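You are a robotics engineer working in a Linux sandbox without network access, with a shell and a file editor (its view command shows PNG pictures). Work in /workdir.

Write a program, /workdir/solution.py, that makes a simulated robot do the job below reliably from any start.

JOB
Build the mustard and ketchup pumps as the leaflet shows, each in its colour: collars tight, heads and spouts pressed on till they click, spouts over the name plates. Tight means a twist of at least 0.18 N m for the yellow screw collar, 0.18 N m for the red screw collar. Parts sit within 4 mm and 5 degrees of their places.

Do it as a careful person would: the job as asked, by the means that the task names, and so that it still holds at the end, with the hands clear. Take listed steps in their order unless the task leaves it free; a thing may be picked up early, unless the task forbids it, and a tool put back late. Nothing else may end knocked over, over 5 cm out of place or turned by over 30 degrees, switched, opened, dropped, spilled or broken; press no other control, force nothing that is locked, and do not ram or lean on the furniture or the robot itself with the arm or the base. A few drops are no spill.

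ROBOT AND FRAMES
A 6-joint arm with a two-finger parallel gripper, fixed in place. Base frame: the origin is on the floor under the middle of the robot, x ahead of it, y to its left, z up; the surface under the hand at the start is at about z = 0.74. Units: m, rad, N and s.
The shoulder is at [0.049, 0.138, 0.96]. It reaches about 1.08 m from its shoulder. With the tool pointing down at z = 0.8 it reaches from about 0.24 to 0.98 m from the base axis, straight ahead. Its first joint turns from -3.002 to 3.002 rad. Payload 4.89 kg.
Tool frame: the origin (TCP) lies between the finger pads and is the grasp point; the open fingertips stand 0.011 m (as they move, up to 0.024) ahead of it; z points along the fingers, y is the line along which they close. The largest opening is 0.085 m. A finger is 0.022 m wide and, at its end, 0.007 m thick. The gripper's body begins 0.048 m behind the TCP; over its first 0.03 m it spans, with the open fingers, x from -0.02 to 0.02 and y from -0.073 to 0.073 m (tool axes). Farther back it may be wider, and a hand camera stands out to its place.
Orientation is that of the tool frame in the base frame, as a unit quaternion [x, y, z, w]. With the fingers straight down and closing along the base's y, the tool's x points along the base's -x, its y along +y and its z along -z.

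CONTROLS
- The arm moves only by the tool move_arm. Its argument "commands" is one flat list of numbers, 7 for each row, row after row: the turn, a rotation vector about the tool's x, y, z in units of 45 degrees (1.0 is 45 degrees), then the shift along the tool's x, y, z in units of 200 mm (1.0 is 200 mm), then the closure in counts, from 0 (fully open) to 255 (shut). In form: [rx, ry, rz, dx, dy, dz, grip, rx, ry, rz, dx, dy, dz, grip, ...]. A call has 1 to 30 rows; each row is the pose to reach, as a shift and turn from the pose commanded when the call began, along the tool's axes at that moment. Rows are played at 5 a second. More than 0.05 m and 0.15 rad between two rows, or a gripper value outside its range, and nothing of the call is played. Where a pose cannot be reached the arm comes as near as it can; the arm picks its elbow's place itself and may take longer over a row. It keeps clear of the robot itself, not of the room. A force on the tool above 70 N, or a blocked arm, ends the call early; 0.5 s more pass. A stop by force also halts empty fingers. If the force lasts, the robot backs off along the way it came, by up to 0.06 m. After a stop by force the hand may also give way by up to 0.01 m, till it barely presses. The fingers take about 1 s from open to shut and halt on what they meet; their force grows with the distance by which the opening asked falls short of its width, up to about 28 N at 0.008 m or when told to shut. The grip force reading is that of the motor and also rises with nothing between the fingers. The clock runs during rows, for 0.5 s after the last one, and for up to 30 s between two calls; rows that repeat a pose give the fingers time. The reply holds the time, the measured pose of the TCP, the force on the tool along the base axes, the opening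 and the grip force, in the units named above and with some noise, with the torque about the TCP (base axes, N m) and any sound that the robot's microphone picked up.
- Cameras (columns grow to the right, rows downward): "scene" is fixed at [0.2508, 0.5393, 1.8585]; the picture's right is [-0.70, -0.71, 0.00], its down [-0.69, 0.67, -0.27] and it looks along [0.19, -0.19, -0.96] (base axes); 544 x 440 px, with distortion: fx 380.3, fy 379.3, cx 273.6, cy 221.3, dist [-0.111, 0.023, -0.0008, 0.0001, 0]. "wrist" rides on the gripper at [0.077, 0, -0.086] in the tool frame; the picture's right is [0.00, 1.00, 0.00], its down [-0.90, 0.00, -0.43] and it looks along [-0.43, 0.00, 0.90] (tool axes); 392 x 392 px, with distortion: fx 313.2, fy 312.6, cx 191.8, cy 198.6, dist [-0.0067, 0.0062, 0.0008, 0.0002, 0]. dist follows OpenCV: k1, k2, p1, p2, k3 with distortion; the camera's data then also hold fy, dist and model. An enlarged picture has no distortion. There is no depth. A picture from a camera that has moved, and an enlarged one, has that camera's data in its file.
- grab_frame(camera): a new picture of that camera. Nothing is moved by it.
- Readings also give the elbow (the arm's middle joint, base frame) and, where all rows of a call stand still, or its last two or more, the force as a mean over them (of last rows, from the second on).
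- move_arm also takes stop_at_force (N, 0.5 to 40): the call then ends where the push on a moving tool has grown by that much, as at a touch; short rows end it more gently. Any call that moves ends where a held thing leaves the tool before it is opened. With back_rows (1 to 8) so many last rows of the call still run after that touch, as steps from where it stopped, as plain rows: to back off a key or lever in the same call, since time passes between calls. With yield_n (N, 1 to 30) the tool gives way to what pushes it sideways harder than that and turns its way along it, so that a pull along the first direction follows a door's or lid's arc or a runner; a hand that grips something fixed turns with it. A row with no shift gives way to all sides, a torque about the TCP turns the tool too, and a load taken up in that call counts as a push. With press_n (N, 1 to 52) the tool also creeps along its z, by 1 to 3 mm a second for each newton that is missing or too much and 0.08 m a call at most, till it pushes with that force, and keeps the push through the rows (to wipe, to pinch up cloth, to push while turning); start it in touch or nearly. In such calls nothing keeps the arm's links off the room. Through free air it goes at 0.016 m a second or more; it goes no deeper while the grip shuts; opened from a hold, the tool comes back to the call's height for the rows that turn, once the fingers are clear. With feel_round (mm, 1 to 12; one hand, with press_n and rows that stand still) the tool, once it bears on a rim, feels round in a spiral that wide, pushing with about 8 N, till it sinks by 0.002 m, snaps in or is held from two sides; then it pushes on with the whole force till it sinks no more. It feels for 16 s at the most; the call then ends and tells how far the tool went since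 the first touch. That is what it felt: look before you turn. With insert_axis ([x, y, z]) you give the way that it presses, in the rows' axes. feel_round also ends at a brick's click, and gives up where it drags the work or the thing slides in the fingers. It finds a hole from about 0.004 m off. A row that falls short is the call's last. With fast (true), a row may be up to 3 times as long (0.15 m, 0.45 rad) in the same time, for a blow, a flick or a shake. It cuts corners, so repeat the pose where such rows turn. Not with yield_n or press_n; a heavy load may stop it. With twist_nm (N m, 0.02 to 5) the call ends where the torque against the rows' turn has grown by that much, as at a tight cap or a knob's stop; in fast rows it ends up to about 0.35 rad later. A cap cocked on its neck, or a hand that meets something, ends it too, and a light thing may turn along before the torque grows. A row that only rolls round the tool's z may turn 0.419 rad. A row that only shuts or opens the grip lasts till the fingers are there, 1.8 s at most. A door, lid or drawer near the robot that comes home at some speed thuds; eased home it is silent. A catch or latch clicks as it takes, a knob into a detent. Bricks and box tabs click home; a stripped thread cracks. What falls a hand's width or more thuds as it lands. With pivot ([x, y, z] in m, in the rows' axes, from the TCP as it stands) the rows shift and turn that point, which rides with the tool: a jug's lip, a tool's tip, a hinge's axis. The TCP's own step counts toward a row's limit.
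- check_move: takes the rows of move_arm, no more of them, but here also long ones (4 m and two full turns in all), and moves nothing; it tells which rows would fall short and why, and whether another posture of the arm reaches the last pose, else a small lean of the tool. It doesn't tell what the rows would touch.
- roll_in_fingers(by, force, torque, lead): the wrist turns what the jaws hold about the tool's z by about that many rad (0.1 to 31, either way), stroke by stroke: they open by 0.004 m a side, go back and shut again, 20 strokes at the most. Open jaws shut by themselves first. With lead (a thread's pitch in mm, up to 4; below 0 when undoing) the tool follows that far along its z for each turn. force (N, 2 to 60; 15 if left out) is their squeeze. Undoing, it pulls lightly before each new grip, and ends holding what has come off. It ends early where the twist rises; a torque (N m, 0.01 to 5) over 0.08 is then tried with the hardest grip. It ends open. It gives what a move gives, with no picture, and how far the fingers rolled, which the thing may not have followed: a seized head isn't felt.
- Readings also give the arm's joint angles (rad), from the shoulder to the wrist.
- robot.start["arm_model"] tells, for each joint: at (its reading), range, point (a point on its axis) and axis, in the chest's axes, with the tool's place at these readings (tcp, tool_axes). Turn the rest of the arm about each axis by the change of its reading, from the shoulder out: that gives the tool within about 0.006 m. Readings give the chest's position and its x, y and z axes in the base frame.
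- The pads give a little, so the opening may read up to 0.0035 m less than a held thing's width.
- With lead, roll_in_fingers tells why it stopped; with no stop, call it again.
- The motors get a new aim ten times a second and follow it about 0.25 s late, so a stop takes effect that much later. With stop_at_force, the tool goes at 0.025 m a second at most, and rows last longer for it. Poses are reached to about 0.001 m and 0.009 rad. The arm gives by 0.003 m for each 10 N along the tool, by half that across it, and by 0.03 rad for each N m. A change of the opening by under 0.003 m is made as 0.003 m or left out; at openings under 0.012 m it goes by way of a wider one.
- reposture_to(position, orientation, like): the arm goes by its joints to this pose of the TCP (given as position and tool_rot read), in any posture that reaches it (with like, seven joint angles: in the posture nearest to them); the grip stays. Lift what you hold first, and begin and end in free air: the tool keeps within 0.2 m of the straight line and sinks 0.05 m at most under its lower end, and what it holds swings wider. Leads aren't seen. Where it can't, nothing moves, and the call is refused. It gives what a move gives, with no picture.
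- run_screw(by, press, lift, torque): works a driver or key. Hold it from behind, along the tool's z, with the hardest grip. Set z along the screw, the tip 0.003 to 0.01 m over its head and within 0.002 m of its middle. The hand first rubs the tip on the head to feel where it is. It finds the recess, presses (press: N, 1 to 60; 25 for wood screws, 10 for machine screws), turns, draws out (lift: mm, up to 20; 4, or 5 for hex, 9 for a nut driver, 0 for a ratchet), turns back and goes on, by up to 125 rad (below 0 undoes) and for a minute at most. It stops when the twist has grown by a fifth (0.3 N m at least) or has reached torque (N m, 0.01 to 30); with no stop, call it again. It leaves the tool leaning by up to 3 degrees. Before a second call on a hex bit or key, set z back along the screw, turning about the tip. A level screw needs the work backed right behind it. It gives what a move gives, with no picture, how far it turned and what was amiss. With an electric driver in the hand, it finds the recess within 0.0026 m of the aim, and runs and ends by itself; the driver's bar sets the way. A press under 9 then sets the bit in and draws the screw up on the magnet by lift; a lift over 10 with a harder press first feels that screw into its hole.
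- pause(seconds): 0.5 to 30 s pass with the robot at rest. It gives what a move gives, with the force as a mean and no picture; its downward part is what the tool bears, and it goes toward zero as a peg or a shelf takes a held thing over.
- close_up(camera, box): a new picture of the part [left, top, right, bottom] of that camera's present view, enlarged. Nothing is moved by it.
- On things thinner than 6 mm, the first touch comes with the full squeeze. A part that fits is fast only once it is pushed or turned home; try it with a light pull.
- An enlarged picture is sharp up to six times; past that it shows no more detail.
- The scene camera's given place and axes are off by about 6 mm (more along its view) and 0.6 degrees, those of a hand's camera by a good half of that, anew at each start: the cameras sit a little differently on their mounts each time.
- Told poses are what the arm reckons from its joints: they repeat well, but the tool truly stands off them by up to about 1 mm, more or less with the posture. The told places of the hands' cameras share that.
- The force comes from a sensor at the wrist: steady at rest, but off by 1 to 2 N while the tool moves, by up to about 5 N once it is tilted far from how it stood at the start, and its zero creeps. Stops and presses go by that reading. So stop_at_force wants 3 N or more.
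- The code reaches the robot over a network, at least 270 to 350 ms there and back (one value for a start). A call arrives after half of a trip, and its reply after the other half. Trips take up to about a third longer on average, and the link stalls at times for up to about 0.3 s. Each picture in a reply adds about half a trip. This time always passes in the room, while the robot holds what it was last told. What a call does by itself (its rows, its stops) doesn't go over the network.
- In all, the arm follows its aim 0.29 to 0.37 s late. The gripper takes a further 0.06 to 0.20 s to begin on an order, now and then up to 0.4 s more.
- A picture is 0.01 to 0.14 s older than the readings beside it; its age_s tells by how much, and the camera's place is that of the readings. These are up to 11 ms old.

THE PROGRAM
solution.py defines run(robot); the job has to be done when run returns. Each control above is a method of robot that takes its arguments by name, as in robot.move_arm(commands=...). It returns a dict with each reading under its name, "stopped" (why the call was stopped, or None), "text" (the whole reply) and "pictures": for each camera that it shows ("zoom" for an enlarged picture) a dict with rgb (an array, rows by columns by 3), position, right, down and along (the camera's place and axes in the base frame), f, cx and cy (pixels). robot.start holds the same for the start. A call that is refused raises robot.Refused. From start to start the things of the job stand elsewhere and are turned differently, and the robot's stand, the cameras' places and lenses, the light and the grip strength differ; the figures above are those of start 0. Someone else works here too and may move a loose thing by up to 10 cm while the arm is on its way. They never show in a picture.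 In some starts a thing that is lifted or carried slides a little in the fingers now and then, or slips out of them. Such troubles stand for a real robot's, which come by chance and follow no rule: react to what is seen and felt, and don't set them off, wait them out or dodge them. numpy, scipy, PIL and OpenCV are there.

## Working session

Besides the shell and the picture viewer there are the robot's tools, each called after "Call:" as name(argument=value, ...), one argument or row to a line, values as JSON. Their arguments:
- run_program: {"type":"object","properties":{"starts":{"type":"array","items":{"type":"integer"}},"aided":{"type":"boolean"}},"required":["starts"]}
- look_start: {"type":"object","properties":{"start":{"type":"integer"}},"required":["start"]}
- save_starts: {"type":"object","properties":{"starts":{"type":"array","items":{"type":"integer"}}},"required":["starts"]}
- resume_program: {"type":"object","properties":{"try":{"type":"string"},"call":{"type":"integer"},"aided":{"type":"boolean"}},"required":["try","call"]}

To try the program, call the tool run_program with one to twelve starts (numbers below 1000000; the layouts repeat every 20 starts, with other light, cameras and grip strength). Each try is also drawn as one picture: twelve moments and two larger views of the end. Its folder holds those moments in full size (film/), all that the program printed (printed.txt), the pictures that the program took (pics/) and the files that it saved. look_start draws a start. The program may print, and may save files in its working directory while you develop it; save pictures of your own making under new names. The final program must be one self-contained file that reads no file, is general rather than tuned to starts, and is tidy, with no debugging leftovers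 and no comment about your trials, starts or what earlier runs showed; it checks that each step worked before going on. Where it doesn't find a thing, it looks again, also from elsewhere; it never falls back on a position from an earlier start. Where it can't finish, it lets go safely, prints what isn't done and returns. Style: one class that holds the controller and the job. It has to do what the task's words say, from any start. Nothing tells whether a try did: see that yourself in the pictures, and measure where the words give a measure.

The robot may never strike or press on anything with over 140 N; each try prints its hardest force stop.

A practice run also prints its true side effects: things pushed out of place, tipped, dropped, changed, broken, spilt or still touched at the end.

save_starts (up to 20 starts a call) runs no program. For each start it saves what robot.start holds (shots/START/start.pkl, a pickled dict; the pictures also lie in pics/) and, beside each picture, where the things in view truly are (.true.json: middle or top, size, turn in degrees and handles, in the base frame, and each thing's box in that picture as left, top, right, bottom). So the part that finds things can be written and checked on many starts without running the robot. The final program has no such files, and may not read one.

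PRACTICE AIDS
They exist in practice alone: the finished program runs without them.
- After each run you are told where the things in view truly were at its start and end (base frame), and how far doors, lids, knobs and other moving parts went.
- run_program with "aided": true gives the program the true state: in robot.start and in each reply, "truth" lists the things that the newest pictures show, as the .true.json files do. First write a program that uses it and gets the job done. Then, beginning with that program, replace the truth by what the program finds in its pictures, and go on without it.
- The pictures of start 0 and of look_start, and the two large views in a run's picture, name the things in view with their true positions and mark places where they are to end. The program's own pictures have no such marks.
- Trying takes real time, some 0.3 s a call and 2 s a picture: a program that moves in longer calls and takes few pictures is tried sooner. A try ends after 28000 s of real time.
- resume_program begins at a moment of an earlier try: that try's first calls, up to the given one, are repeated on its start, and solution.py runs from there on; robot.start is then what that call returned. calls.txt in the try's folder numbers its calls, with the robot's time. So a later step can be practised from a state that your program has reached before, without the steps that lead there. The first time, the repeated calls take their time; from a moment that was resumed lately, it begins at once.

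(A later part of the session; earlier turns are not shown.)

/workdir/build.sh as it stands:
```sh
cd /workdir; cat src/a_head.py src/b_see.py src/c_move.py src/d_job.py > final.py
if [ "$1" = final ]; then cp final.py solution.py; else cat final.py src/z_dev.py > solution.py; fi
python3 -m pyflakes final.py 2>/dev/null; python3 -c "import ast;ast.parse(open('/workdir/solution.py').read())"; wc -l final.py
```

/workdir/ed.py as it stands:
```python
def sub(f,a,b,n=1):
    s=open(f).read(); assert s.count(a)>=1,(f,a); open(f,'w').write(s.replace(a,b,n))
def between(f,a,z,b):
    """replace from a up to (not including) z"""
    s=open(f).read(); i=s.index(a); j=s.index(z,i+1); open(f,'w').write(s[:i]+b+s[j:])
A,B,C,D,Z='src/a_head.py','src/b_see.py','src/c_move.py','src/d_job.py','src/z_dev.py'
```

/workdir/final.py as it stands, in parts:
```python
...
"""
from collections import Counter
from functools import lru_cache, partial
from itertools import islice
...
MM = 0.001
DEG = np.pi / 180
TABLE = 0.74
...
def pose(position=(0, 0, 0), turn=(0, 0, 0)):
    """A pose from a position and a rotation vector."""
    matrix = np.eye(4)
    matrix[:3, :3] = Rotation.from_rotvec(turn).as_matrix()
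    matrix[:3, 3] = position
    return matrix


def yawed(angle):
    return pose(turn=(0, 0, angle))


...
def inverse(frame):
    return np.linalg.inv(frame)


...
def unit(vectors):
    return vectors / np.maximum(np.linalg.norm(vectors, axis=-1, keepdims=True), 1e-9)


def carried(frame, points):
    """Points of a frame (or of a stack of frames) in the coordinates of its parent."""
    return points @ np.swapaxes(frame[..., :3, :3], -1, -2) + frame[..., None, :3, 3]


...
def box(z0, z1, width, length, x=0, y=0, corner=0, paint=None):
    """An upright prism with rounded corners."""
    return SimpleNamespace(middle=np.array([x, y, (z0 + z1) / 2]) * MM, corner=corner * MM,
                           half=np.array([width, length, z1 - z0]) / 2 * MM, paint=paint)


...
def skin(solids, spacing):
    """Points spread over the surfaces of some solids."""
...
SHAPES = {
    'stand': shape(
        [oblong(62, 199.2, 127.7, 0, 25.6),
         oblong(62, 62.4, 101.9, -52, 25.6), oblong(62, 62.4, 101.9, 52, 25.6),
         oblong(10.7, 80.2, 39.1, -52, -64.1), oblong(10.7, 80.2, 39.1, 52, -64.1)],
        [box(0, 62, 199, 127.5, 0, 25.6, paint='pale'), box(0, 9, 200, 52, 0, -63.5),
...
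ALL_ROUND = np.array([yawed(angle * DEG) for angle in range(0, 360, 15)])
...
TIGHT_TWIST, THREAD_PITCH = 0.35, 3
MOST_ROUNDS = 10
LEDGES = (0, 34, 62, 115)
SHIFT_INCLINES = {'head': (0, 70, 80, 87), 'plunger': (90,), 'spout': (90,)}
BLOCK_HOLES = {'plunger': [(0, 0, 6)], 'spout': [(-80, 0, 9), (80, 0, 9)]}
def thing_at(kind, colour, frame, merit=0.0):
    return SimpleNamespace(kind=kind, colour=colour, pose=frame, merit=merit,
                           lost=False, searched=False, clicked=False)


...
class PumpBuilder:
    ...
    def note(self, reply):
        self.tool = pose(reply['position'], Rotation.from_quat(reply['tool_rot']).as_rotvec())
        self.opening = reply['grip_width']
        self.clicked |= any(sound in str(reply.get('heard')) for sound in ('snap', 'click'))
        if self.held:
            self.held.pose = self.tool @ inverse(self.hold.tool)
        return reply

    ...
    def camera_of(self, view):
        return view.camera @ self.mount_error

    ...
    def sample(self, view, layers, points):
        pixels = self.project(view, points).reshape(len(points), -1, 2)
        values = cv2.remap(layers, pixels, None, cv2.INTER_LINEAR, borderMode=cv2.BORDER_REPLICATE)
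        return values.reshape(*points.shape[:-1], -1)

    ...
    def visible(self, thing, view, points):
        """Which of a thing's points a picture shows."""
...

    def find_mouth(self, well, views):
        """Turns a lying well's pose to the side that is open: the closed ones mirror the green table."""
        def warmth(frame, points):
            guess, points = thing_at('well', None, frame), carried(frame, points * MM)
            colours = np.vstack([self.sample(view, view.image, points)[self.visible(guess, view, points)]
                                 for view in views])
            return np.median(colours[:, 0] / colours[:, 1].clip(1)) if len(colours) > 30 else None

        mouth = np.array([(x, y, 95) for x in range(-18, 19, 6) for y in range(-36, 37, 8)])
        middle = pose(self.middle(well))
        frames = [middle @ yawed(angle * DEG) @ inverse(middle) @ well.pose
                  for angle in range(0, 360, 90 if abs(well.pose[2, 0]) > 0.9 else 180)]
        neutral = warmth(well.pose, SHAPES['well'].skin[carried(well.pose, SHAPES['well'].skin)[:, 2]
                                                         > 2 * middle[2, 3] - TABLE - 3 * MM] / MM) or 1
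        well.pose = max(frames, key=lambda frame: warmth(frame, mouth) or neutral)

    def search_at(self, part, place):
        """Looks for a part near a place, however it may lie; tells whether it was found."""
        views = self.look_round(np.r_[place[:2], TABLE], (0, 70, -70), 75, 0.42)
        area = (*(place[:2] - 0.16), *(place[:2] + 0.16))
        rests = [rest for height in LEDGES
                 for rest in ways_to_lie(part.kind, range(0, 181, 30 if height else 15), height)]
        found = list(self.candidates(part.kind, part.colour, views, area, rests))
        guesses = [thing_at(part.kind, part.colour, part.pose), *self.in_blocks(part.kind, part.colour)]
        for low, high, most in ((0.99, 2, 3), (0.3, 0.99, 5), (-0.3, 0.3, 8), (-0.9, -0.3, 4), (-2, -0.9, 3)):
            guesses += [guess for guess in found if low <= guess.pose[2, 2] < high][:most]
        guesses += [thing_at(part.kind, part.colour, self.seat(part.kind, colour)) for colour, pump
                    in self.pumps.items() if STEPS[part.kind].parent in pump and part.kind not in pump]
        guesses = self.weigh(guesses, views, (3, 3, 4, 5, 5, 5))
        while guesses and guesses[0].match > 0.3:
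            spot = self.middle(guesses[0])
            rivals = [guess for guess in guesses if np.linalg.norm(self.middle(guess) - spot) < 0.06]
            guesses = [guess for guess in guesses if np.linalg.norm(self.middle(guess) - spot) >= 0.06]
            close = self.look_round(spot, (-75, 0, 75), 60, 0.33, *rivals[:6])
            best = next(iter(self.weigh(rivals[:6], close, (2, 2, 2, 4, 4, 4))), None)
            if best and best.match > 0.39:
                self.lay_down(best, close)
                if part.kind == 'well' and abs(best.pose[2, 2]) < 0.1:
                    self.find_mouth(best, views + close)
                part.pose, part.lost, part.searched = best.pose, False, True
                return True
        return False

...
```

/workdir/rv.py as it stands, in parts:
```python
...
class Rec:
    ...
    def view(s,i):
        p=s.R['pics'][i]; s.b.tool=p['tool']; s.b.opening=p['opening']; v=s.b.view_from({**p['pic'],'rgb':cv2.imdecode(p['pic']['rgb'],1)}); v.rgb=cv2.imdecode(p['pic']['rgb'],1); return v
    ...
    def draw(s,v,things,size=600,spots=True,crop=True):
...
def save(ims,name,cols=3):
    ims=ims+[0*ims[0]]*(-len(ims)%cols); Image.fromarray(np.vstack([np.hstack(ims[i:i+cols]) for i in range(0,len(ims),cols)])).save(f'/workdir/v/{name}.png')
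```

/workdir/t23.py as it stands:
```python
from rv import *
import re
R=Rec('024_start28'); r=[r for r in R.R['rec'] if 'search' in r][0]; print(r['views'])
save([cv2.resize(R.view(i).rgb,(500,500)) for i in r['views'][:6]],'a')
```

View /workdir/v/a.png

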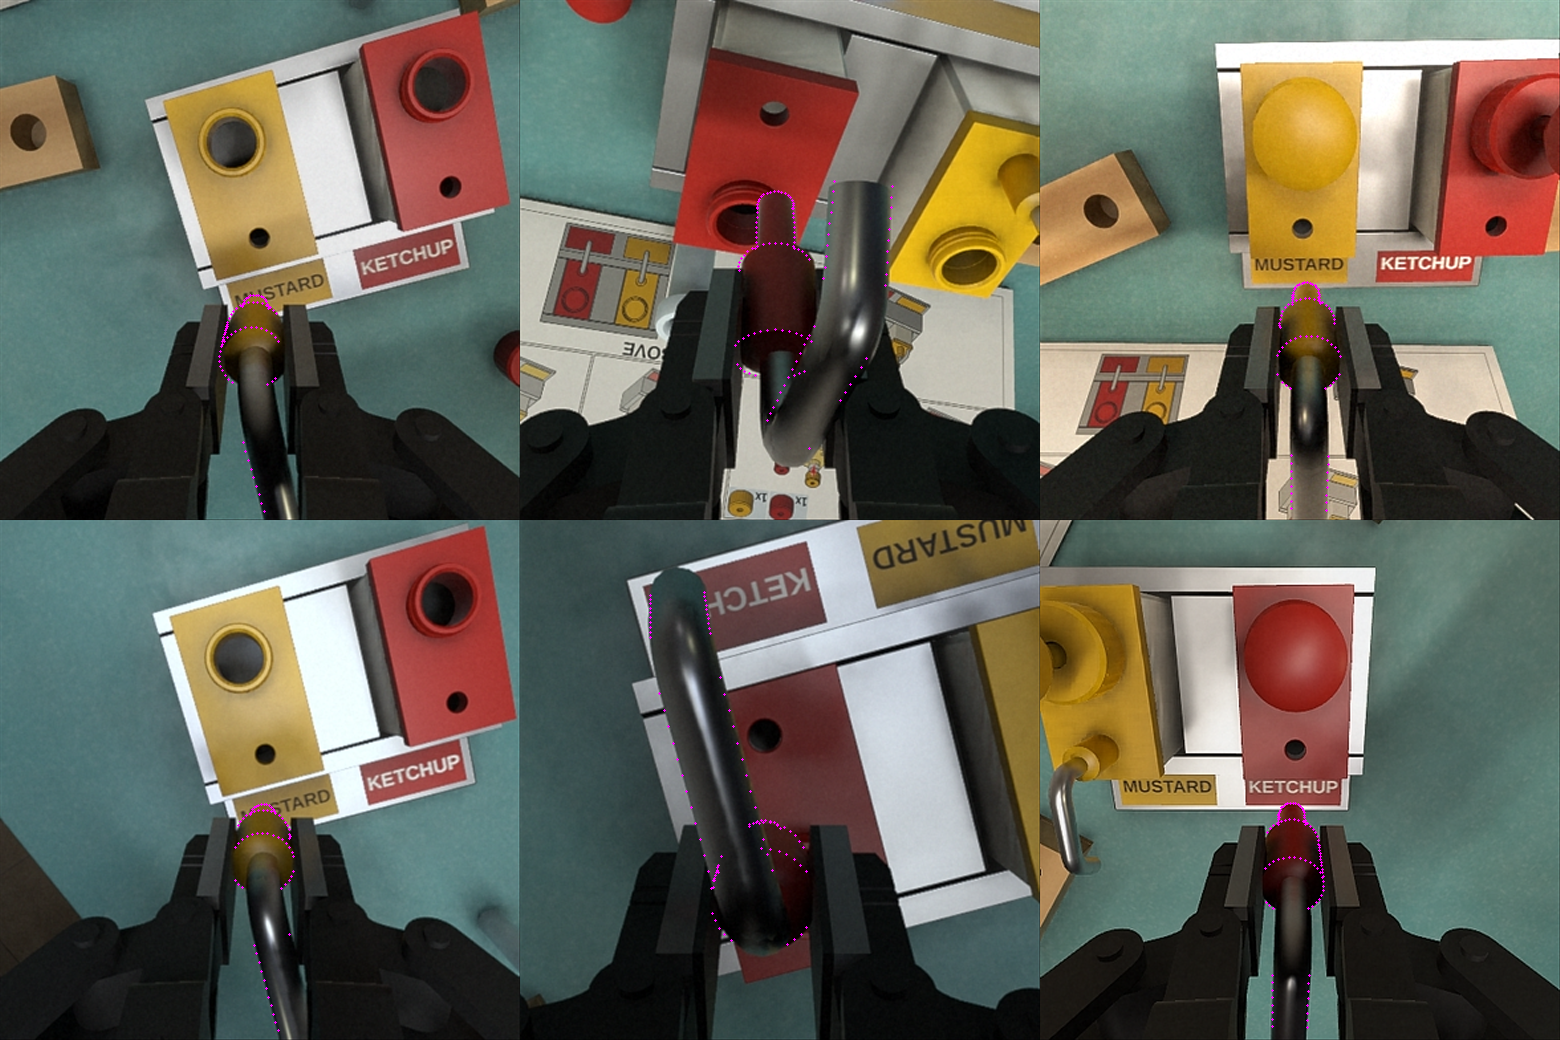

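```bash
cd /workdir && cat runs/0*/log.txt | grep -o "heard: [a-zA-Z, ]* F" | sort | uniq -c; for f in runs/029_start*/log.txt; do echo == $f; awk '/STEP plate/{p=1} !p' $f | grep -E "NOTE|TROUBLE|hold cost|insert|weigh" | cut -c1-250; done; cat > t41.py <<'E'
exec(open('rv.py').read())
for S in (4,5,9,13):
    R=Rec(f'029_start{S}')
    for r in R.R['rec']:
        if 'search' in r and r['kind']=='well':
            T=r['after']; print(S,r['views'][0],T[:3,3],'mouth dir',np.degrees(np.arctan2(T[1,2],T[0,2])).round(),'z of x',T[2,0].round(2))
E
python3 t41.py
```

```text
    431 heard: None F
      7 heard: pop F
     58 heard: snap F
      7 heard: thud F
      1 heard: thud, thud F
== runs/029_start13/log.txt
[68 154s 315r]  weigh 2 plunger v18 239.66/0.68 at [827, 504, 821] inc 0 truth_err [ 0.5  -0.01 -1.  ] yaw -0.0 tilt 0.1/0
[68 154s 316r]  weigh 1 plunger v18 211.80/0.63 at [789, 42, 821] inc 0 truth_err [ 1.11 -1.26 -1.  ] yaw 0.0 tilt 0.1/0
[68 154s 321r]  weigh 8 spout v18 138.72/0.74 at [789, 579, 786] inc 1; 58.14/0.53 at [835, 585, 786] inc 1; 15.87/0.28 at [771, 125, 786] inc 1; 8.35/0.25 at [816, 120, 786] inc 1 truth_err [ 1.1   0.1  -1.75] yaw -0.4 tilt 1.0/2
[68 154s 322r]  weigh 6 spout v18 140.55/0.73 at [758, -36, 786] inc 1; 47.96/0.46 at [804, -39, 786] inc 0 truth_err [ 1.28 -0.88 -1.75] yaw 0.1 tilt 1.1/2
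[68 154s 325r] NOTE lay well 70
[68 154s 325r]  hold cost 6.43 centre [  0.   -46.75  84.  ] yaw 180 spare 20 tilt 20 roll -0.58 at [0.536, 0.423, 0.838]
[98 215s 465r]  weigh 26 well v25 263.74/0.75 at [417, 500, 767] inc 91; 251.45/0.72 at [418, 500, 768] inc 90; 180.14/0.75 at [417, 500, 767] inc 90; 141.86/0.43 at [414, 494, 798] inc 69 truth_err [ 0.49  0.4  -0.52] yaw 0.2 tilt 91.4/90
[107 258s 515r]  weigh 6 well v28 205.17/0.52 at [418, 499, 768] inc 91; 198.78/0.52 at [418, 500, 767] inc 90; 173.21/0.50 at [417, 500, 767] inc 89; 1.80/0.20 at [413, 494, 797] inc 125 truth_err [ 0.82 -0.68  0.15] yaw -75.7 tilt 90.7/90
[107 258s 516r] NOTE search_at well [0.42 0.5  0.78] True 0.54/0.00 at [418, 499, 768] inc 90 truth_err [ 0.77 -0.73  0.16] yaw -62.1 tilt 90.1/90
[113 275s 536r] NOTE touch ([0.418, 0.5, 0.768], -29.0, 90) [178.0, 176.0, 125.0] tool [418. 499. 807.] -116.9
[117 282s 549r] NOTE drag 4 0.03 0 F [-0.4, -2.4, 4.6] M [0.01, -0.15, -0.04] ([0.421, 0.525, 0.768], 62.0, 90) [178.0, 176.0, 125.0] tool [417.2 528.6 806.9] -117.1
[121 289s 563r] NOTE drag 10 -0.03 0 F [-0.9, 3.6, 8.2] M [-0.06, 0.02, -0.05] ([0.42, 0.499, 0.768], -172.0, 90) [178.0, 176.0, 125.0] tool [417.8 500.1 805.3] -117.0
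[125 294s 573r] NOTE drag 4 0 45 F [-1.4, -0.6, 2.9] M [0.01, -0.12, -0.05] ([0.42, 0.498, 0.768], -1.0, 90) [178.0, 176.0, 125.0] tool [417.3 499.7 806.8] -122.8
[129 302s 588r] NOTE drag 12 0 -45 F [-0.6, 0.0, 8.7] M [-0.05, -0.04, -0.2] ([0.422, 0.502, 0.768], -179.0, 90) [178.0, 176.0, 125.0] tool [417.8 500.2 804.3] -77.9
[133 309s 601r] NOTE drag 25 0 30 F [-1.5, 0.3, 25.0] M [-0.13, -0.09, 0.48] ([0.425, 0.501, 0.768], 138.0, 90) [178.0, 176.0, 125.0] tool [419.5 501.6 803.4] -106.8
[135 312s 606r]  hold cost 10.53 centre [  0.   -46.75  84.  ] yaw 180 spare 20 tilt 55 roll -0.62 at [0.447, 0.56, 0.777]
[157 352s 666r]  insert True [0 0] dz 0.6 w 3.2
[161 357s 674r]  hold cost 0.92 centre [ 0.  0. 85.] yaw 90 spare 20 tilt 0 roll 1.14 at [0.52, 0.079, 0.834]
[182 395s 729r]  insert True [0 0] dz -0.4 w 56.2
== runs/029_start4/log.txt
[67 154s 307r]  weigh 2 plunger v18 219.64/0.64 at [747, 399, 821] inc 0 truth_err [-0.04 -1.01 -1.  ] yaw -0.0 tilt 0.1/0
[67 154s 308r]  weigh 1 plunger v18 211.46/0.63 at [778, -112, 821] inc 0 truth_err [-0.03 -1.72 -1.  ] yaw -0.0 tilt 0.2/0
[67 154s 311r]  weigh 8 spout v18 139.07/0.72 at [727, 480, 786] inc 1; 59.05/0.52 at [773, 478, 786] inc 1; 13.53/0.27 at [746, -32, 786] inc 0; 5.14/0.23 at [792, -29, 786] inc 1 truth_err [ 1.14 -0.83 -1.75] yaw -0.5 tilt 1.0/2
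[67 154s 313r]  weigh 6 spout v18 149.97/0.75 at [760, -194, 786] inc 1; 60.01/0.58 at [806, -190, 786] inc 1 truth_err [ 1.05 -1.68 -1.75] yaw 0.6 tilt 1.2/2
[67 154s 319r] NOTE lay well 70
[67 154s 319r]  hold cost 6.43 centre [  0.   -46.75  84.  ] yaw 180 spare 20 tilt 20 roll -0.72 at [0.656, 0.324, 0.838]
[97 218s 464r]  weigh 26 well v25 275.89/0.78 at [544, 457, 768] inc 90; 245.39/0.84 at [544, 456, 767] inc 91; 195.21/0.80 at [543, 457, 767] inc 91; 115.89/0.40 at [540, 456, 775] inc 77 truth_err [-0.44 -1.11 -0.43] yaw 12.7 tilt 90.0/90
[106 262s 516r]  weigh 6 well v28 228.70/0.57 at [543, 457, 767] inc 90; 205.00/0.51 at [544, 457, 767] inc 90; 198.03/0.52 at [544, 457, 767] inc 91; 162.17/0.49 at [544, 456, 767] inc 89 truth_err [-0.64 -1.44 -1.  ] yaw 69.7 tilt 89.7/90
[106 262s 517r] NOTE search_at well [0.54 0.46 0.78] True 0.40/0.00 at [543, 457, 768] inc 90 truth_err [-1.11 -1.07  0.05] yaw 51.8 tilt 90.0/90
[112 278s 537r] NOTE touch ([0.544, 0.458, 0.768], -135.0, 90) [-90.0, 75.0, 82.0] tool [542.6 457.4 806.7] -131.8
[116 285s 550r] NOTE drag 4 0.03 0 F [1.1, -1.2, 3.7] M [0.04, 0.12, 0.0] ([0.547, 0.479, 0.768], 131.0, 90) [-90.0, 75.0, 82.0] tool [542.7 486.9 806.7] -131.8
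[120 292s 564r] NOTE drag 10 -0.03 0 F [0.5, 3.0, 9.2] M [0.13, 0.31, -0.04] ([0.546, 0.453, 0.768], 167.0, 90) [-90.0, 75.0, 82.0] tool [543.4 458.5 806.1] -131.8
[124 300s 578r] NOTE drag 4 0 45 F [0.9, 0.5, 3.7] M [-0.04, 0.14, 0.07] ([0.542, 0.452, 0.768], 142.0, 90) [-90.0, 75.0, 82.0] tool [542.6 457.6 806.9] -177.0
[128 307s 591r] NOTE drag 12 0 -45 F [0.7, 0.7, 11.7] M [0.09, 0.24, -0.14] ([0.547, 0.453, 0.768], -171.0, 90) [-90.0, 75.0, 82.0] tool [543.2 457.6 805.6] -132.5
[132 314s 606r] NOTE drag 25 0 30 F [-0.4, -0.5, 26.9] M [-0.13, 0.15, 0.52] ([0.547, 0.452, 0.768], 155.0, 90) [-90.0, 75.0, 82.0] tool [544.1 458.1 804. ] -161.4
[134 317s 611r]  hold cost 10.92 centre [  0.   -46.75  84.  ] yaw 180 spare 20 tilt 55 roll -2.58 at [0.492, 0.501, 0.777]
[156 360s 671r]  insert True [0 0] dz 0.7 w 2.8
[160 364s 680r]  hold cost 0.99 centre [ 0.  0. 85.] yaw 90 spare 20 tilt 0 roll 0.88 at [0.637, -0.181, 0.834]
[179 404s 732r]  insert True [0 0] dz 0.1 w 56.0
== runs/029_start5/log.txt
[68 151s 311r]  weigh 2 plunger v18 199.64/0.61 at [733, 437, 821] inc 0 truth_err [-0.59 -0.29 -1.  ] yaw 0.0 tilt 0.0/0
[68 151s 311r]  weigh 1 plunger v18 200.39/0.61 at [732, -47, 821] inc 0 truth_err [-0.57  0.32 -1.  ] yaw 0.0 tilt 0.2/0
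[68 151s 316r]  weigh 8 spout v18 147.84/0.75 at [715, 519, 786] inc 1; 60.26/0.50 at [761, 514, 786] inc 1; 11.41/0.27 at [756, 31, 786] inc 1; 8.61/0.25 at [711, 39, 786] inc 1 truth_err [-0.32  0.54 -1.75] yaw -0.5 tilt 1.1/2
[68 151s 318r]  weigh 6 spout v18 156.65/0.76 at [704, -125, 786] inc 1; 60.65/0.56 at [750, -127, 786] inc 1 truth_err [ 0.09 -0.47 -1.75] yaw 0.4 tilt 0.9/2
[68 151s 320r] NOTE lay well 70
[68 151s 320r]  hold cost 6.54 centre [  0.   -46.75  84.  ] yaw 180 spare 20 tilt 20 roll -1.55 at [0.648, 0.676, 0.838]
[98 211s 463r]  weigh 26 well v25 248.88/0.72 at [296, 459, 768] inc 90; 93.61/0.47 at [293, 457, 774] inc 103; 74.84/0.43 at [389, 355, 859] inc 140; 69.56/0.41 at [296, 462, 776] inc 71 truth_err [-1.59  0.36 -0.32] yaw 17.7 tilt 90.3/90
[107 254s 511r]  weigh 6 well v28 190.57/0.51 at [296, 459, 768] inc 90; 181.06/0.49 at [296, 459, 768] inc 90; 156.47/0.47 at [296, 459, 768] inc 89; 19.27/0.26 at [301, 465, 782] inc 97 truth_err [-1.64 -0.2   0.48] yaw -19.3 tilt 90.2/90
[107 254s 512r] NOTE search_at well [0.3  0.46 0.78] True 0.32/0.00 at [297, 459, 768] inc 90 truth_err [-1.39 -0.31  0.03] yaw -14.8 tilt 90.0/90
[113 270s 532r] NOTE touch ([0.298, 0.459, 0.768], 143.0, 90) [-19.0, 36.0, 70.0] tool [297.7 459.3 806.8] -116.2
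[117 277s 545r] NOTE drag 4 0.03 0 F [0.1, -1.7, 3.0] M [0.1, -0.06, -0.01] ([0.3, 0.483, 0.768], -86.0, 90) [-19.0, 36.0, 70.0] tool [297.3 489.2 806.7] -116.2
[121 284s 558r] NOTE drag 10 -0.03 0 F [-0.8, 2.9, 9.7] M [0.07, 0.05, -0.02] ([0.299, 0.456, 0.768], -10.0, 90) [-19.0, 36.0, 70.0] tool [296.8 460.4 805.2] -116.2
[125 289s 568r] NOTE drag 4 0 45 F [-0.8, -0.1, 1.2] M [-0.02, -0.1, -0.01] ([0.298, 0.454, 0.768], -99.0, 90) [-19.0, 36.0, 70.0] tool [297.1 459.4 806.8] -132.9
[129 296s 582r] NOTE drag 12 0 -45 F [-1.2, 1.4, 11.5] M [-0.1, -0.09, -0.18] ([0.303, 0.457, 0.768], -21.0, 90) [-19.0, 36.0, 70.0] tool [297.5 459.5 804.8] -88.1
[133 303s 595r] NOTE drag 25 0 30 F [-1.5, -1.6, 24.4] M [0.02, 0.09, 0.44] ([0.305, 0.456, 0.768], -53.0, 90) [-19.0, 36.0, 70.0] tool [298.3 460.7 802.9] -117.0
[135 306s 600r]  hold cost 10.96 centre [ 0.   46.75 84.  ] yaw 180 spare 20 tilt 60 roll 0.20 at [0.329, 0.519, 0.776]
[145 322s 619r] TROUBLE RuntimeError: the well is not where it was expected
[157 343s 671r]  weigh 26 well v39 300.59/0.83 at [287, 445, 768] inc 90; 234.07/0.81 at [288, 445, 768] inc 88; 84.51/0.37 at [284, 442, 795] inc 163; 80.95/0.38 at [378, 358, 861] inc 88 truth_err [-1.84  0.14 -0.14] yaw 47.2 tilt 90.4/90
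[166 385s 717r]  weigh 6 well v42 183.47/0.50 at [287, 445, 767] inc 90; 163.11/0.50 at [287, 445, 767] inc 89; 37.48/0.27 at [307, 456, 769] inc 90; -0.71/0.20 at [296, 447, 794] inc 152 truth_err [-1.76  0.39 -0.93] yaw -84.6 tilt 90.1/90
[166 385s 718r] NOTE search_at well [0.3  0.46 0.77] True 0.32/0.00 at [287, 445, 768] inc 90 truth_err [-2.31 -0.    0.04] yaw 61.4 tilt 90.0/90
[166 385s 719r]  hold cost 10.90 centre [ 0.   46.75 84.  ] yaw 180 spare 20 tilt 55 roll 0.16 at [0.306, 0.51, 0.777]
[175 408s 742r] TROUBLE RuntimeError: the well is not where it was expected
[187 429s 796r]  weigh 26 well v47 242.12/0.79 at [273, 432, 768] inc 91; 208.77/0.71 at [274, 433, 769] inc 86; 160.41/0.59 at [408, 349, 854] inc 88; 100.60/0.44 at [405, 345, 835] inc 90 truth_err [-0.99  0.39 -0.01] yaw -25.2 tilt 90.6/90
[198 474s 848r]  weigh 6 well v50 205.58/0.51 at [273, 432, 768] inc 90; 148.97/0.51 at [273, 432, 768] inc 89; 51.76/0.28 at [270, 434, 786] inc 57; 37.71/0.27 at [288, 444, 769] inc 90 truth_err [-0.8   0.09 -0.28] yaw 72.9 tilt 89.7/90
[198 474s 849r] NOTE search_at well [0.29 0.45 0.77] True 0.32/0.00 at [273, 432, 768] inc 90 truth_err [-0.99  0.04  0.09] yaw 3.9 tilt 89.9/90
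[198 474s 849r]  hold cost 10.62 centre [ 0.   46.75 93.  ] yaw 180 spare 20 tilt 50 roll -0.73 at [0.201, 0.447, 0.778]
[219 516s 910r]  insert True [0 0] dz 0.7 w 2.9
[223 521s 919r]  hold cost 0.94 centre [ 0.  0. 85.] yaw 90 spare 20 tilt 0 roll 1.54 at [0.675, 0.218, 0.834]
[244 562s 983r]  insert True [0 0] dz 0.3 w 55.9
== runs/029_start9/log.txt
[69 154s 288r]  weigh 2 plunger v18 216.71/0.64 at [851, 379, 821] inc 0 truth_err [ 0.04  0.1  -1.  ] yaw 0.0 tilt 0.2/0
[69 154s 289r]  weigh 1 plunger v18 225.92/0.66 at [811, -174, 821] inc 0 truth_err [-0.33 -0.52 -1.  ] yaw -0.0 tilt 0.1/0
[69 154s 292r]  weigh 8 spout v18 131.90/0.72 at [828, 460, 786] inc 1; 48.40/0.48 at [874, 460, 786] inc 1; 17.05/0.30 at [828, 298, 786] inc 0; 15.56/0.30 at [776, -94, 786] inc 1 truth_err [ 1.6   0.66 -1.75] yaw -0.7 tilt 1.2/2
[69 154s 293r]  weigh 6 spout v18 146.73/0.76 at [797, -256, 786] inc 1; 54.95/0.54 at [843, -250, 786] inc 1 truth_err [ 0.39 -0.18 -1.75] yaw 0.6 tilt 1.2/2
[69 154s 295r] NOTE lay well 70
[69 154s 295r]  hold cost 6.45 centre [  0.   -46.75  84.  ] yaw 180 spare 20 tilt 20 roll 0.15 at [0.574, 0.285, 0.838]
[97 214s 414r]  weigh 25 well v25 279.58/0.74 at [502, 344, 767] inc 90; 261.02/0.75 at [502, 345, 767] inc 90; 224.70/0.80 at [502, 343, 767] inc 92; 193.59/0.73 at [501, 344, 767] inc 90 truth_err [-0.05  0.42 -0.88] yaw -65.0 tilt 89.9/90
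[106 256s 466r]  weigh 6 well v28 241.93/0.59 at [502, 345, 767] inc 90; 191.27/0.50 at [502, 345, 767] inc 91; 191.18/0.54 at [502, 344, 767] inc 90; 167.64/0.49 at [501, 345, 767] inc 88 truth_err [-0.22  1.01 -1.07] yaw 86.8 tilt 89.9/90
[106 256s 467r] NOTE search_at well [0.5  0.34 0.78] True 0.36/0.00 at [502, 345, 768] inc 90 truth_err [-0.01  0.92  0.1 ] yaw 76.0 tilt 90.0/90
[112 270s 483r] NOTE touch ([0.502, 0.344, 0.768], 80.0, 90) [-90.0, -80.0, -17.0] tool [501.3 344.5 807.1] -131.2
[116 277s 498r] NOTE drag 4 0.03 0 F [-0.5, -2.2, 5.2] M [0.1, -0.17, -0.01] ([0.502, 0.373, 0.768], -95.0, 90) [-90.0, -80.0, -17.0] tool [501.6 374.6 807. ] -131.1
[120 284s 511r] NOTE drag 10 -0.03 0 F [-0.4, 2.8, 9.3] M [0.06, -0.22, 0.01] ([0.503, 0.345, 0.768], 92.0, 90) [-90.0, -80.0, -17.0] tool [502.6 346.1 806.9] -131.1
[124 291s 526r] NOTE drag 4 0 45 F [-1.2, -0.4, 3.2] M [0.08, -0.2, 0.11] ([0.5, 0.343, 0.768], 69.0, 90) [-90.0, -80.0, -17.0] tool [501.5 345.  807.1] -176.0
[128 299s 540r] NOTE drag 12 0 -45 F [0.3, 1.1, 11.8] M [0.03, -0.05, -0.17] ([0.503, 0.342, 0.768], 70.0, 90) [-90.0, -80.0, -17.0] tool [502.5 344.8 806.8] -131.6
[132 306s 554r] NOTE drag 25 0 30 F [-0.1, -0.2, 23.5] M [0.03, -0.15, 0.45] ([0.502, 0.343, 0.768], 26.0, 90) [-90.0, -80.0, -17.0] tool [503.1 345.5 806.7] -160.3
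[143 324s 609r]  weigh 25 well v37 284.69/0.77 at [501, 343, 767] inc 90; 214.47/0.77 at [499, 343, 768] inc 92; 209.32/0.73 at [501, 343, 767] inc 88; 109.13/0.38 at [494, 343, 797] inc 66 truth_err [-0.18  1.29 -0.98] yaw 8.7 tilt 89.8/90
[152 368s 653r]  weigh 6 well v40 251.67/0.61 at [501, 343, 767] inc 90; 210.12/0.53 at [501, 344, 767] inc 90; 191.04/0.55 at [500, 344, 767] inc 89; 52.25/0.28 at [493, 342, 794] inc 60 truth_err [-0.48  1.09 -1.22] yaw -59.9 tilt 89.5/90
[152 368s 653r] NOTE search_at well [0.5  0.34 0.77] True 0.36/0.00 at [501, 343, 767] inc 90 truth_err [-0.48  1.09 -1.22] yaw -59.9 tilt 89.5/90
[152 368s 654r]  hold cost 11.19 centre [ 0.   46.75 84.  ] yaw 180 spare 20 tilt 60 roll 1.86 at [0.532, 0.283, 0.774]
[173 411s 712r]  insert False [0 0] dz 61.9 w 2.7
[182 424s 733r]  insert False [0 0] dz 61.5 w 2.7
[191 436s 750r]  insert False [1.5 0. ] dz 60.8 w 2.7
[198 446s 768r]  insert False [1.5 0. ] dz 61.3 w 2.7
[205 456s 789r]  insert False [0.  1.5] dz 61.2 w 2.7
[214 468s 812r]  insert False [0.  1.5] dz 60.9 w 2.7
[223 480s 836r]  insert False [-1.5  0. ] dz 62.1 w 2.7
[231 491s 858r]  insert False [-1.5  0. ] dz 62.0 w 2.7
[239 504s 882r]  insert True [-0.  -1.5] dz -0.8 w 2.7
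[243 509s 893r]  hold cost 0.91 centre [ 0.  0. 85.] yaw 90 spare 20 tilt 0 roll 0.30 at [0.574, 0.059, 0.834]
[262 546s 947r]  insert True [0 0] dz 0.2 w 56.1
4 25 [0.59 0.46 0.77] mouth dir -177.0 z of x -1.0
5 25 [0.25 0.44 0.77] mouth dir 19.0 z of x -1.0
5 39 [0.25 0.42 0.77] mouth dir 29.0 z of x -1.0
5 47 [0.3  0.39 0.77] mouth dir 129.0 z of x -1.0
9 25 [0.5  0.39 0.77] mouth dir -86.0 z of x -1.0
9 37 [0.51 0.39 0.77] mouth dir -106.0 z of x -1.0
13 25 [0.43 0.45 0.77] mouth dir 108.0 z of x -1.0
```

```bash
cd /workdir && cat > t42.py <<'E'
exec(open('rv.py').read())
R=Rec('029_start5'); r=[r for r in R.R['rec'] if r.get('search') is not None and r['views'][0]==39][0]
b=R.b; b.mount_error=r['mount']; b.white=r['white']; b.things=[thing_at(k,c,T) for k,c,T in r['things']]
t=thing_at('well',None,r['after']); print(r['views'])
save([R.draw(R.view(i),[t],size=500,spots=False) for i in r['views'][:6]],'a')
E
python3 t42.py
```

```text
[39, 40, 41, 42, 43, 44]
```

View /workdir/v/a.png

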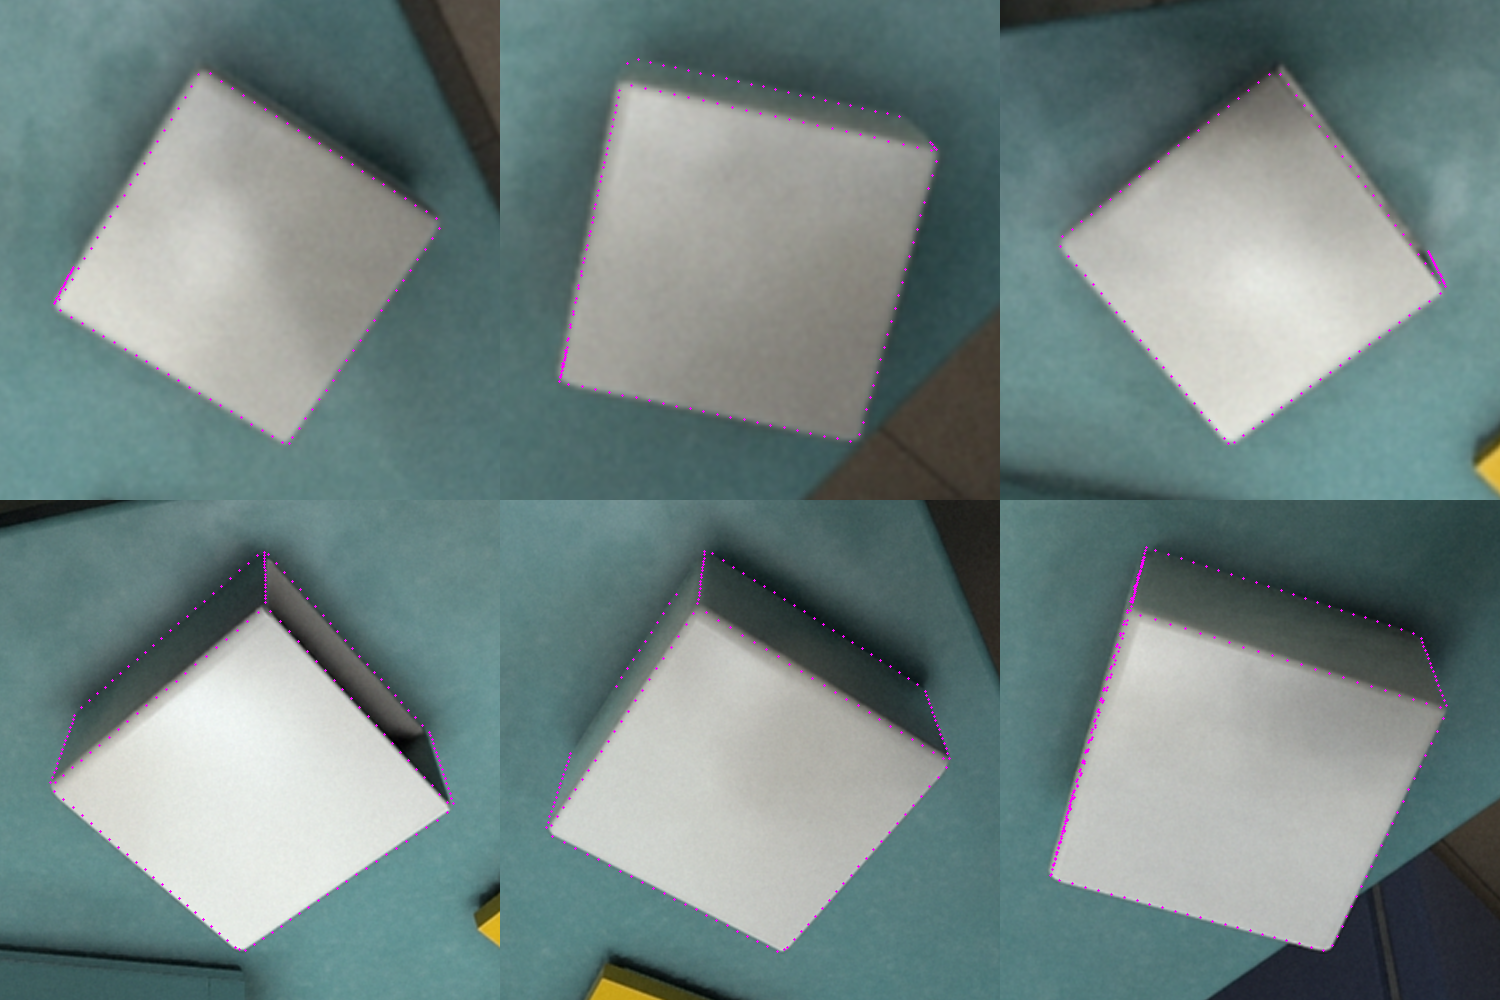

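```bash
cd /workdir && cat > t43.py <<'E'
exec(open('rv.py').read())
import glob
for run in ['029_start4','029_start5','029_start9','029_start13','028_start45','024_start28']:
    R=Rec(run)
    for r in R.R['rec']:
        if r.get('search') is None or r['kind']!='well' or abs(r['after'][2,2])>.1: continue
        b=R.b; b.mount_error=r['mount']; b.white=r.get('white',b.white); b.things=[thing_at(k,c,T) for k,c,T in r['things']]
        well=thing_at('well',None,r['after']); views=[R.view(i) for i in r['views']]
        def warmth(frame, points):
            guess, points = thing_at('well', None, frame), carried(frame, points * MM)
            colours = np.vstack([b.sample(view, view.image, points)[b.visible(guess, view, points)] for view in views])
            q=colours[:, 0] / colours[:, 1].clip(1)
            return (len(q),*np.percentile(q,(50,80)).round(2).tolist()) if len(q) else (0,)
        mouth = np.array([(x, y, 95) for x in range(-18, 19, 6) for y in range(-36, 37, 8)])
        middle = pose(b.middle(well))
        frames = [middle @ yawed(angle * DEG) @ inverse(middle) @ well.pose for angle in range(0, 360, 90 if abs(well.pose[2, 0]) > 0.9 else 180)]
        neutral = warmth(well.pose, SHAPES['well'].skin[carried(well.pose, SHAPES['well'].skin)[:, 2] > 2 * middle[2, 3] - TABLE - 3 * MM] / MM)
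        print(run,r['views'][0],'white',(b.white[0]/b.white[1]).round(2),'top',neutral,[(int(np.degrees(np.arctan2(f[1,2],f[0,2]))),warmth(f,mouth)) for f in frames])
E
python3 t43.py
```

```text
029_start4 25 white 0.99 top (1014, 1.02, 1.03) [(-177, (280, 1.01, 1.09)), (-87, (280, 0.95, 0.97)), (2, (78, 0.89, 0.96)), (92, (140, 0.86, 0.91))]
029_start5 25 white 0.96 top (1014, 0.99, 1.0) [(18, (140, 0.94, 0.96)), (108, (140, 0.94, 1.01)), (-161, (280, 0.81, 0.88)), (-71, (280, 0.87, 0.9))]
029_start5 39 white 0.96 top (1014, 0.99, 1.0) [(29, (110, 0.98, 0.98)), (119, (140, 0.98, 1.01)), (-150, (280, 0.84, 0.89)), (-60, (280, 0.88, 0.95))]
029_start5 47 white 0.96 top (1014, 0.99, 1.0) [(128, (140, 1.0, 1.02)), (-141, (280, 0.87, 0.94)), (-51, (259, 0.87, 0.94)), (38, (0,))]
029_start9 25 white 0.99 top (1014, 1.01, 1.02) [(-86, (280, 1.02, 1.03)), (3, (70, 0.88, 0.91)), (93, (140, 0.86, 0.89)), (-176, (280, 0.89, 0.93))]
029_start9 37 white 0.99 top (1014, 1.01, 1.02) [(-105, (280, 1.02, 1.03)), (-15, (140, 0.91, 0.96)), (74, (80, 0.85, 0.93)), (164, (280, 0.86, 0.91))]
029_start13 25 white 1.09 top (1014, 1.11, 1.13) [(108, (140, 1.08, 1.14)), (-161, (280, 1.01, 1.06)), (-71, (280, 1.04, 1.06)), (18, (71, 1.01, 1.05))]
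028_start45 36 white 1.02 top (967, 1.06, 1.07) [(94, (140, 1.0, 1.03)), (-175, (350, 0.97, 1.01)), (-85, (201, 1.01, 1.03)), (4, (0,))]
028_start45 44 white 1.02 top (981, 1.06, 1.07) [(-172, (280, 0.97, 1.0)), (-82, (140, 1.0, 1.03)), (7, (0,)), (97, (140, 0.97, 1.01))]
024_start28 24 white 1.02 top (952, 1.06, 1.07) [(169, (140, 1.13, 1.14)), (-100, (280, 1.02, 1.04)), (-10, (140, 0.86, 0.93)), (79, (140, 0.99, 1.0))]
```

```bash
cd /workdir && cat > t43.py <<'E'
exec(open('rv.py').read())
ims=[]
for run in ['029_start4','029_start5','029_start9','029_start13','028_start45','024_start28']:
    R=Rec(run)
    for r in R.R['rec']:
        if r.get('search') is None or r['kind']!='well' or abs(r['after'][2,2])>.1: continue
        b=R.b; b.mount_error=r['mount']; b.white=r.get('white',b.white); b.things=[thing_at(k,c,T) for k,c,T in r['things']]
        well=thing_at('well',None,r['after']); views=[R.view(i) for i in r['views']]
        middle = pose(b.middle(well))
        frames = [middle @ yawed(angle * DEG) @ inverse(middle) @ well.pose for angle in range(0, 360, 90)]
        top=carried(well.pose, SHAPES['well'].skin); top=top[top[:,2]>2 * middle[2, 3] - TABLE - 3 * MM]
        out=[]
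        for f in frames:
            c=carried(f,np.array([[0,0,.095]]))[0]
            fr=[unit(b.camera_of(v)[:3,3]-c)@f[:3,2] for v in views]; v=views[int(np.argmax(fr))]
            g=np.stack(np.meshgrid(np.linspace(-48,48,192),np.linspace(-28,28,112)*(-1 if f[2,0]>0 else 1)),-1)
            P=carried(f,np.c_[g[...,1].ravel(),g[...,0].ravel(),0*g[...,0].ravel()+95]*MM).reshape(112,192,3)
            im=b.sample(v,v.image,P); t=np.median(b.sample(v,v.image,top),axis=0)
            q=im[20:-12,20:-20]; w=np.median(q[...,0]/q[...,1])/(t[0]/t[1])
            im=(im*1.3).clip(0,255).astype(np.uint8).copy(); cv2.putText(im,f'{max(fr):.2f} {w:.2f}',(5,15),0,.5,(255,255,0),1); ims.append(np.pad(im,((3,3),(3,3),(0,0))))
save(ims,'a',8)
E
python3 t43.py
```

```text
(no output)
```

View /workdir/v/a.png

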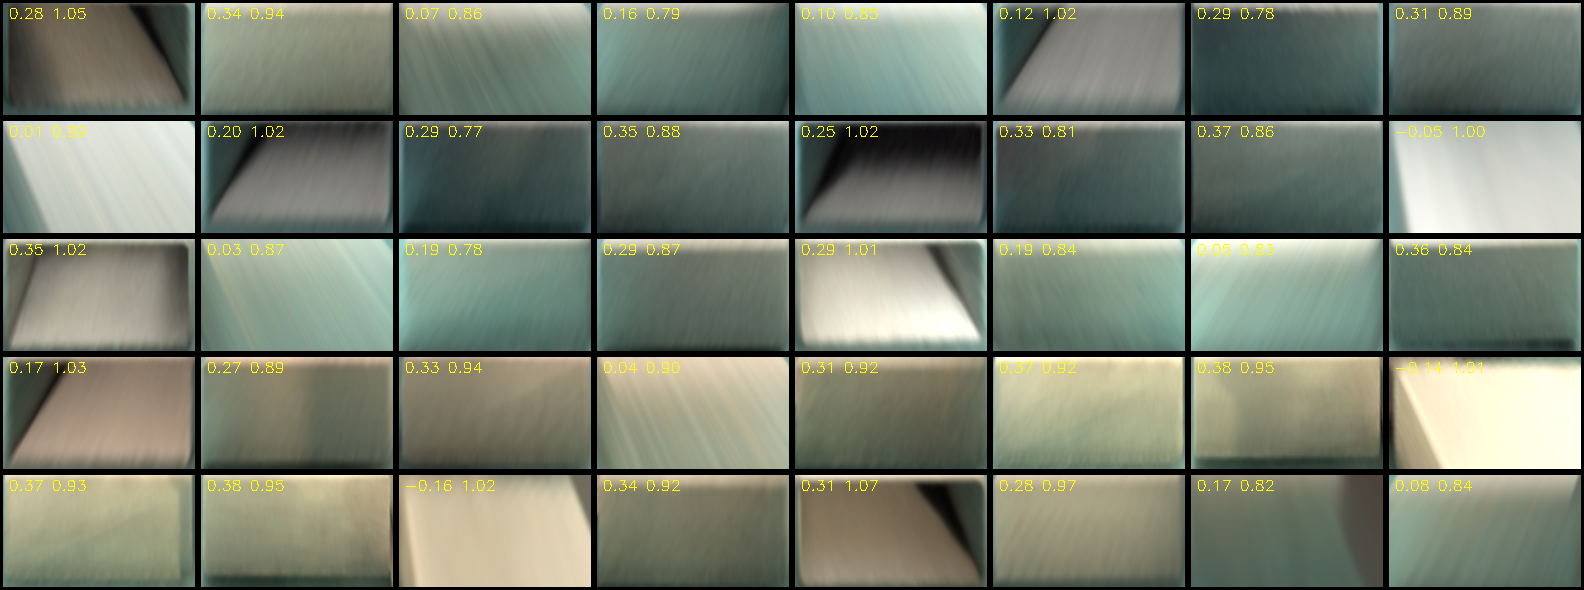

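```bash
cd /workdir && mkdir -p src_bak4 && cp src/*.py src_bak4/ && cat > e1.py <<'E'
from ed import *
between(D,"    def find_mouth(self","    def search_at(",'''    def find_mouth(self, well, views):
        """Turns a lying well's pose to the side that is open: the closed ones mirror the green table."""
        middle = pose(self.middle(well))
        top = carried(well.pose, SHAPES['well'].skin)
        top = top[top[:, 2] > top[:, 2].max() - 3 * MM]

        def warmth(frame):
            side = carried(frame, skin([box(95, 95, 32, 72)], 6 * MM))
            facing = [unit(view.camera[:3, 3] - side.mean(axis=0)) @ frame[:3, 2] for view in views]
            view = views[np.argmax(facing)]
            side = side[self.visible(thing_at('well', None, frame), view, side)]
            if max(facing) < 0.09 or len(side) < 30:
                return UNSEEN_WARMTH
            red, green, _ = np.divide(*(np.median(self.sample(view, view.image, points), axis=0) + 1
                                        for points in (side, top)))
            return red / green

        well.pose = max((middle @ turn @ inverse(middle) @ well.pose
                         for turn in ALL_ROUND[::6 if abs(well.pose[2, 0]) > 0.9 else 12]), key=warmth)

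''')
sub(A,"MOST_ROUNDS = 10\n","MOST_ROUNDS = 10\nUNSEEN_WARMTH = 0.985\n")
sub(B,"""        self.clicked |= any(sound in str(reply.get('heard')) for sound in ('snap', 'click'))
""","""        for sound in re.findall('snap|click|pop', str(reply.get('heard'))):
            self.clicked = sound != 'pop'
""")
sub(A,"from collections import Counter\n","import re\nfrom collections import Counter\n")
E
python3 e1.py; sh build.sh; cat > t44.py <<'E'
exec(open('rv.py').read())
for run in ['029_start4','029_start5','029_start9','029_start13','028_start45','024_start28']:
    R=Rec(run)
    for r in R.R['rec']:
        if r.get('search') is None or r['kind']!='well' or abs(r['after'][2,2])>.1: continue
        b=R.b; b.mount_error=r['mount']; b.things=[thing_at(k,c,T) for k,c,T in r['things']]
        well=thing_at('well',None,r['after']); views=[R.view(i) for i in r['views']]
        b.find_mouth(well,views); f=well.pose; print(run,r['views'][0],int(np.degrees(np.arctan2(f[1,2],f[0,2]))))
E
python3 t44.py
```

```text
1435 final.py
029_start4 25 -177
029_start5 25 108
029_start5 39 119
029_start5 47 128
029_start9 25 -86
029_start9 37 -105
029_start13 25 108
028_start45 36 4
028_start45 44 7
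024_start28 24 169
```

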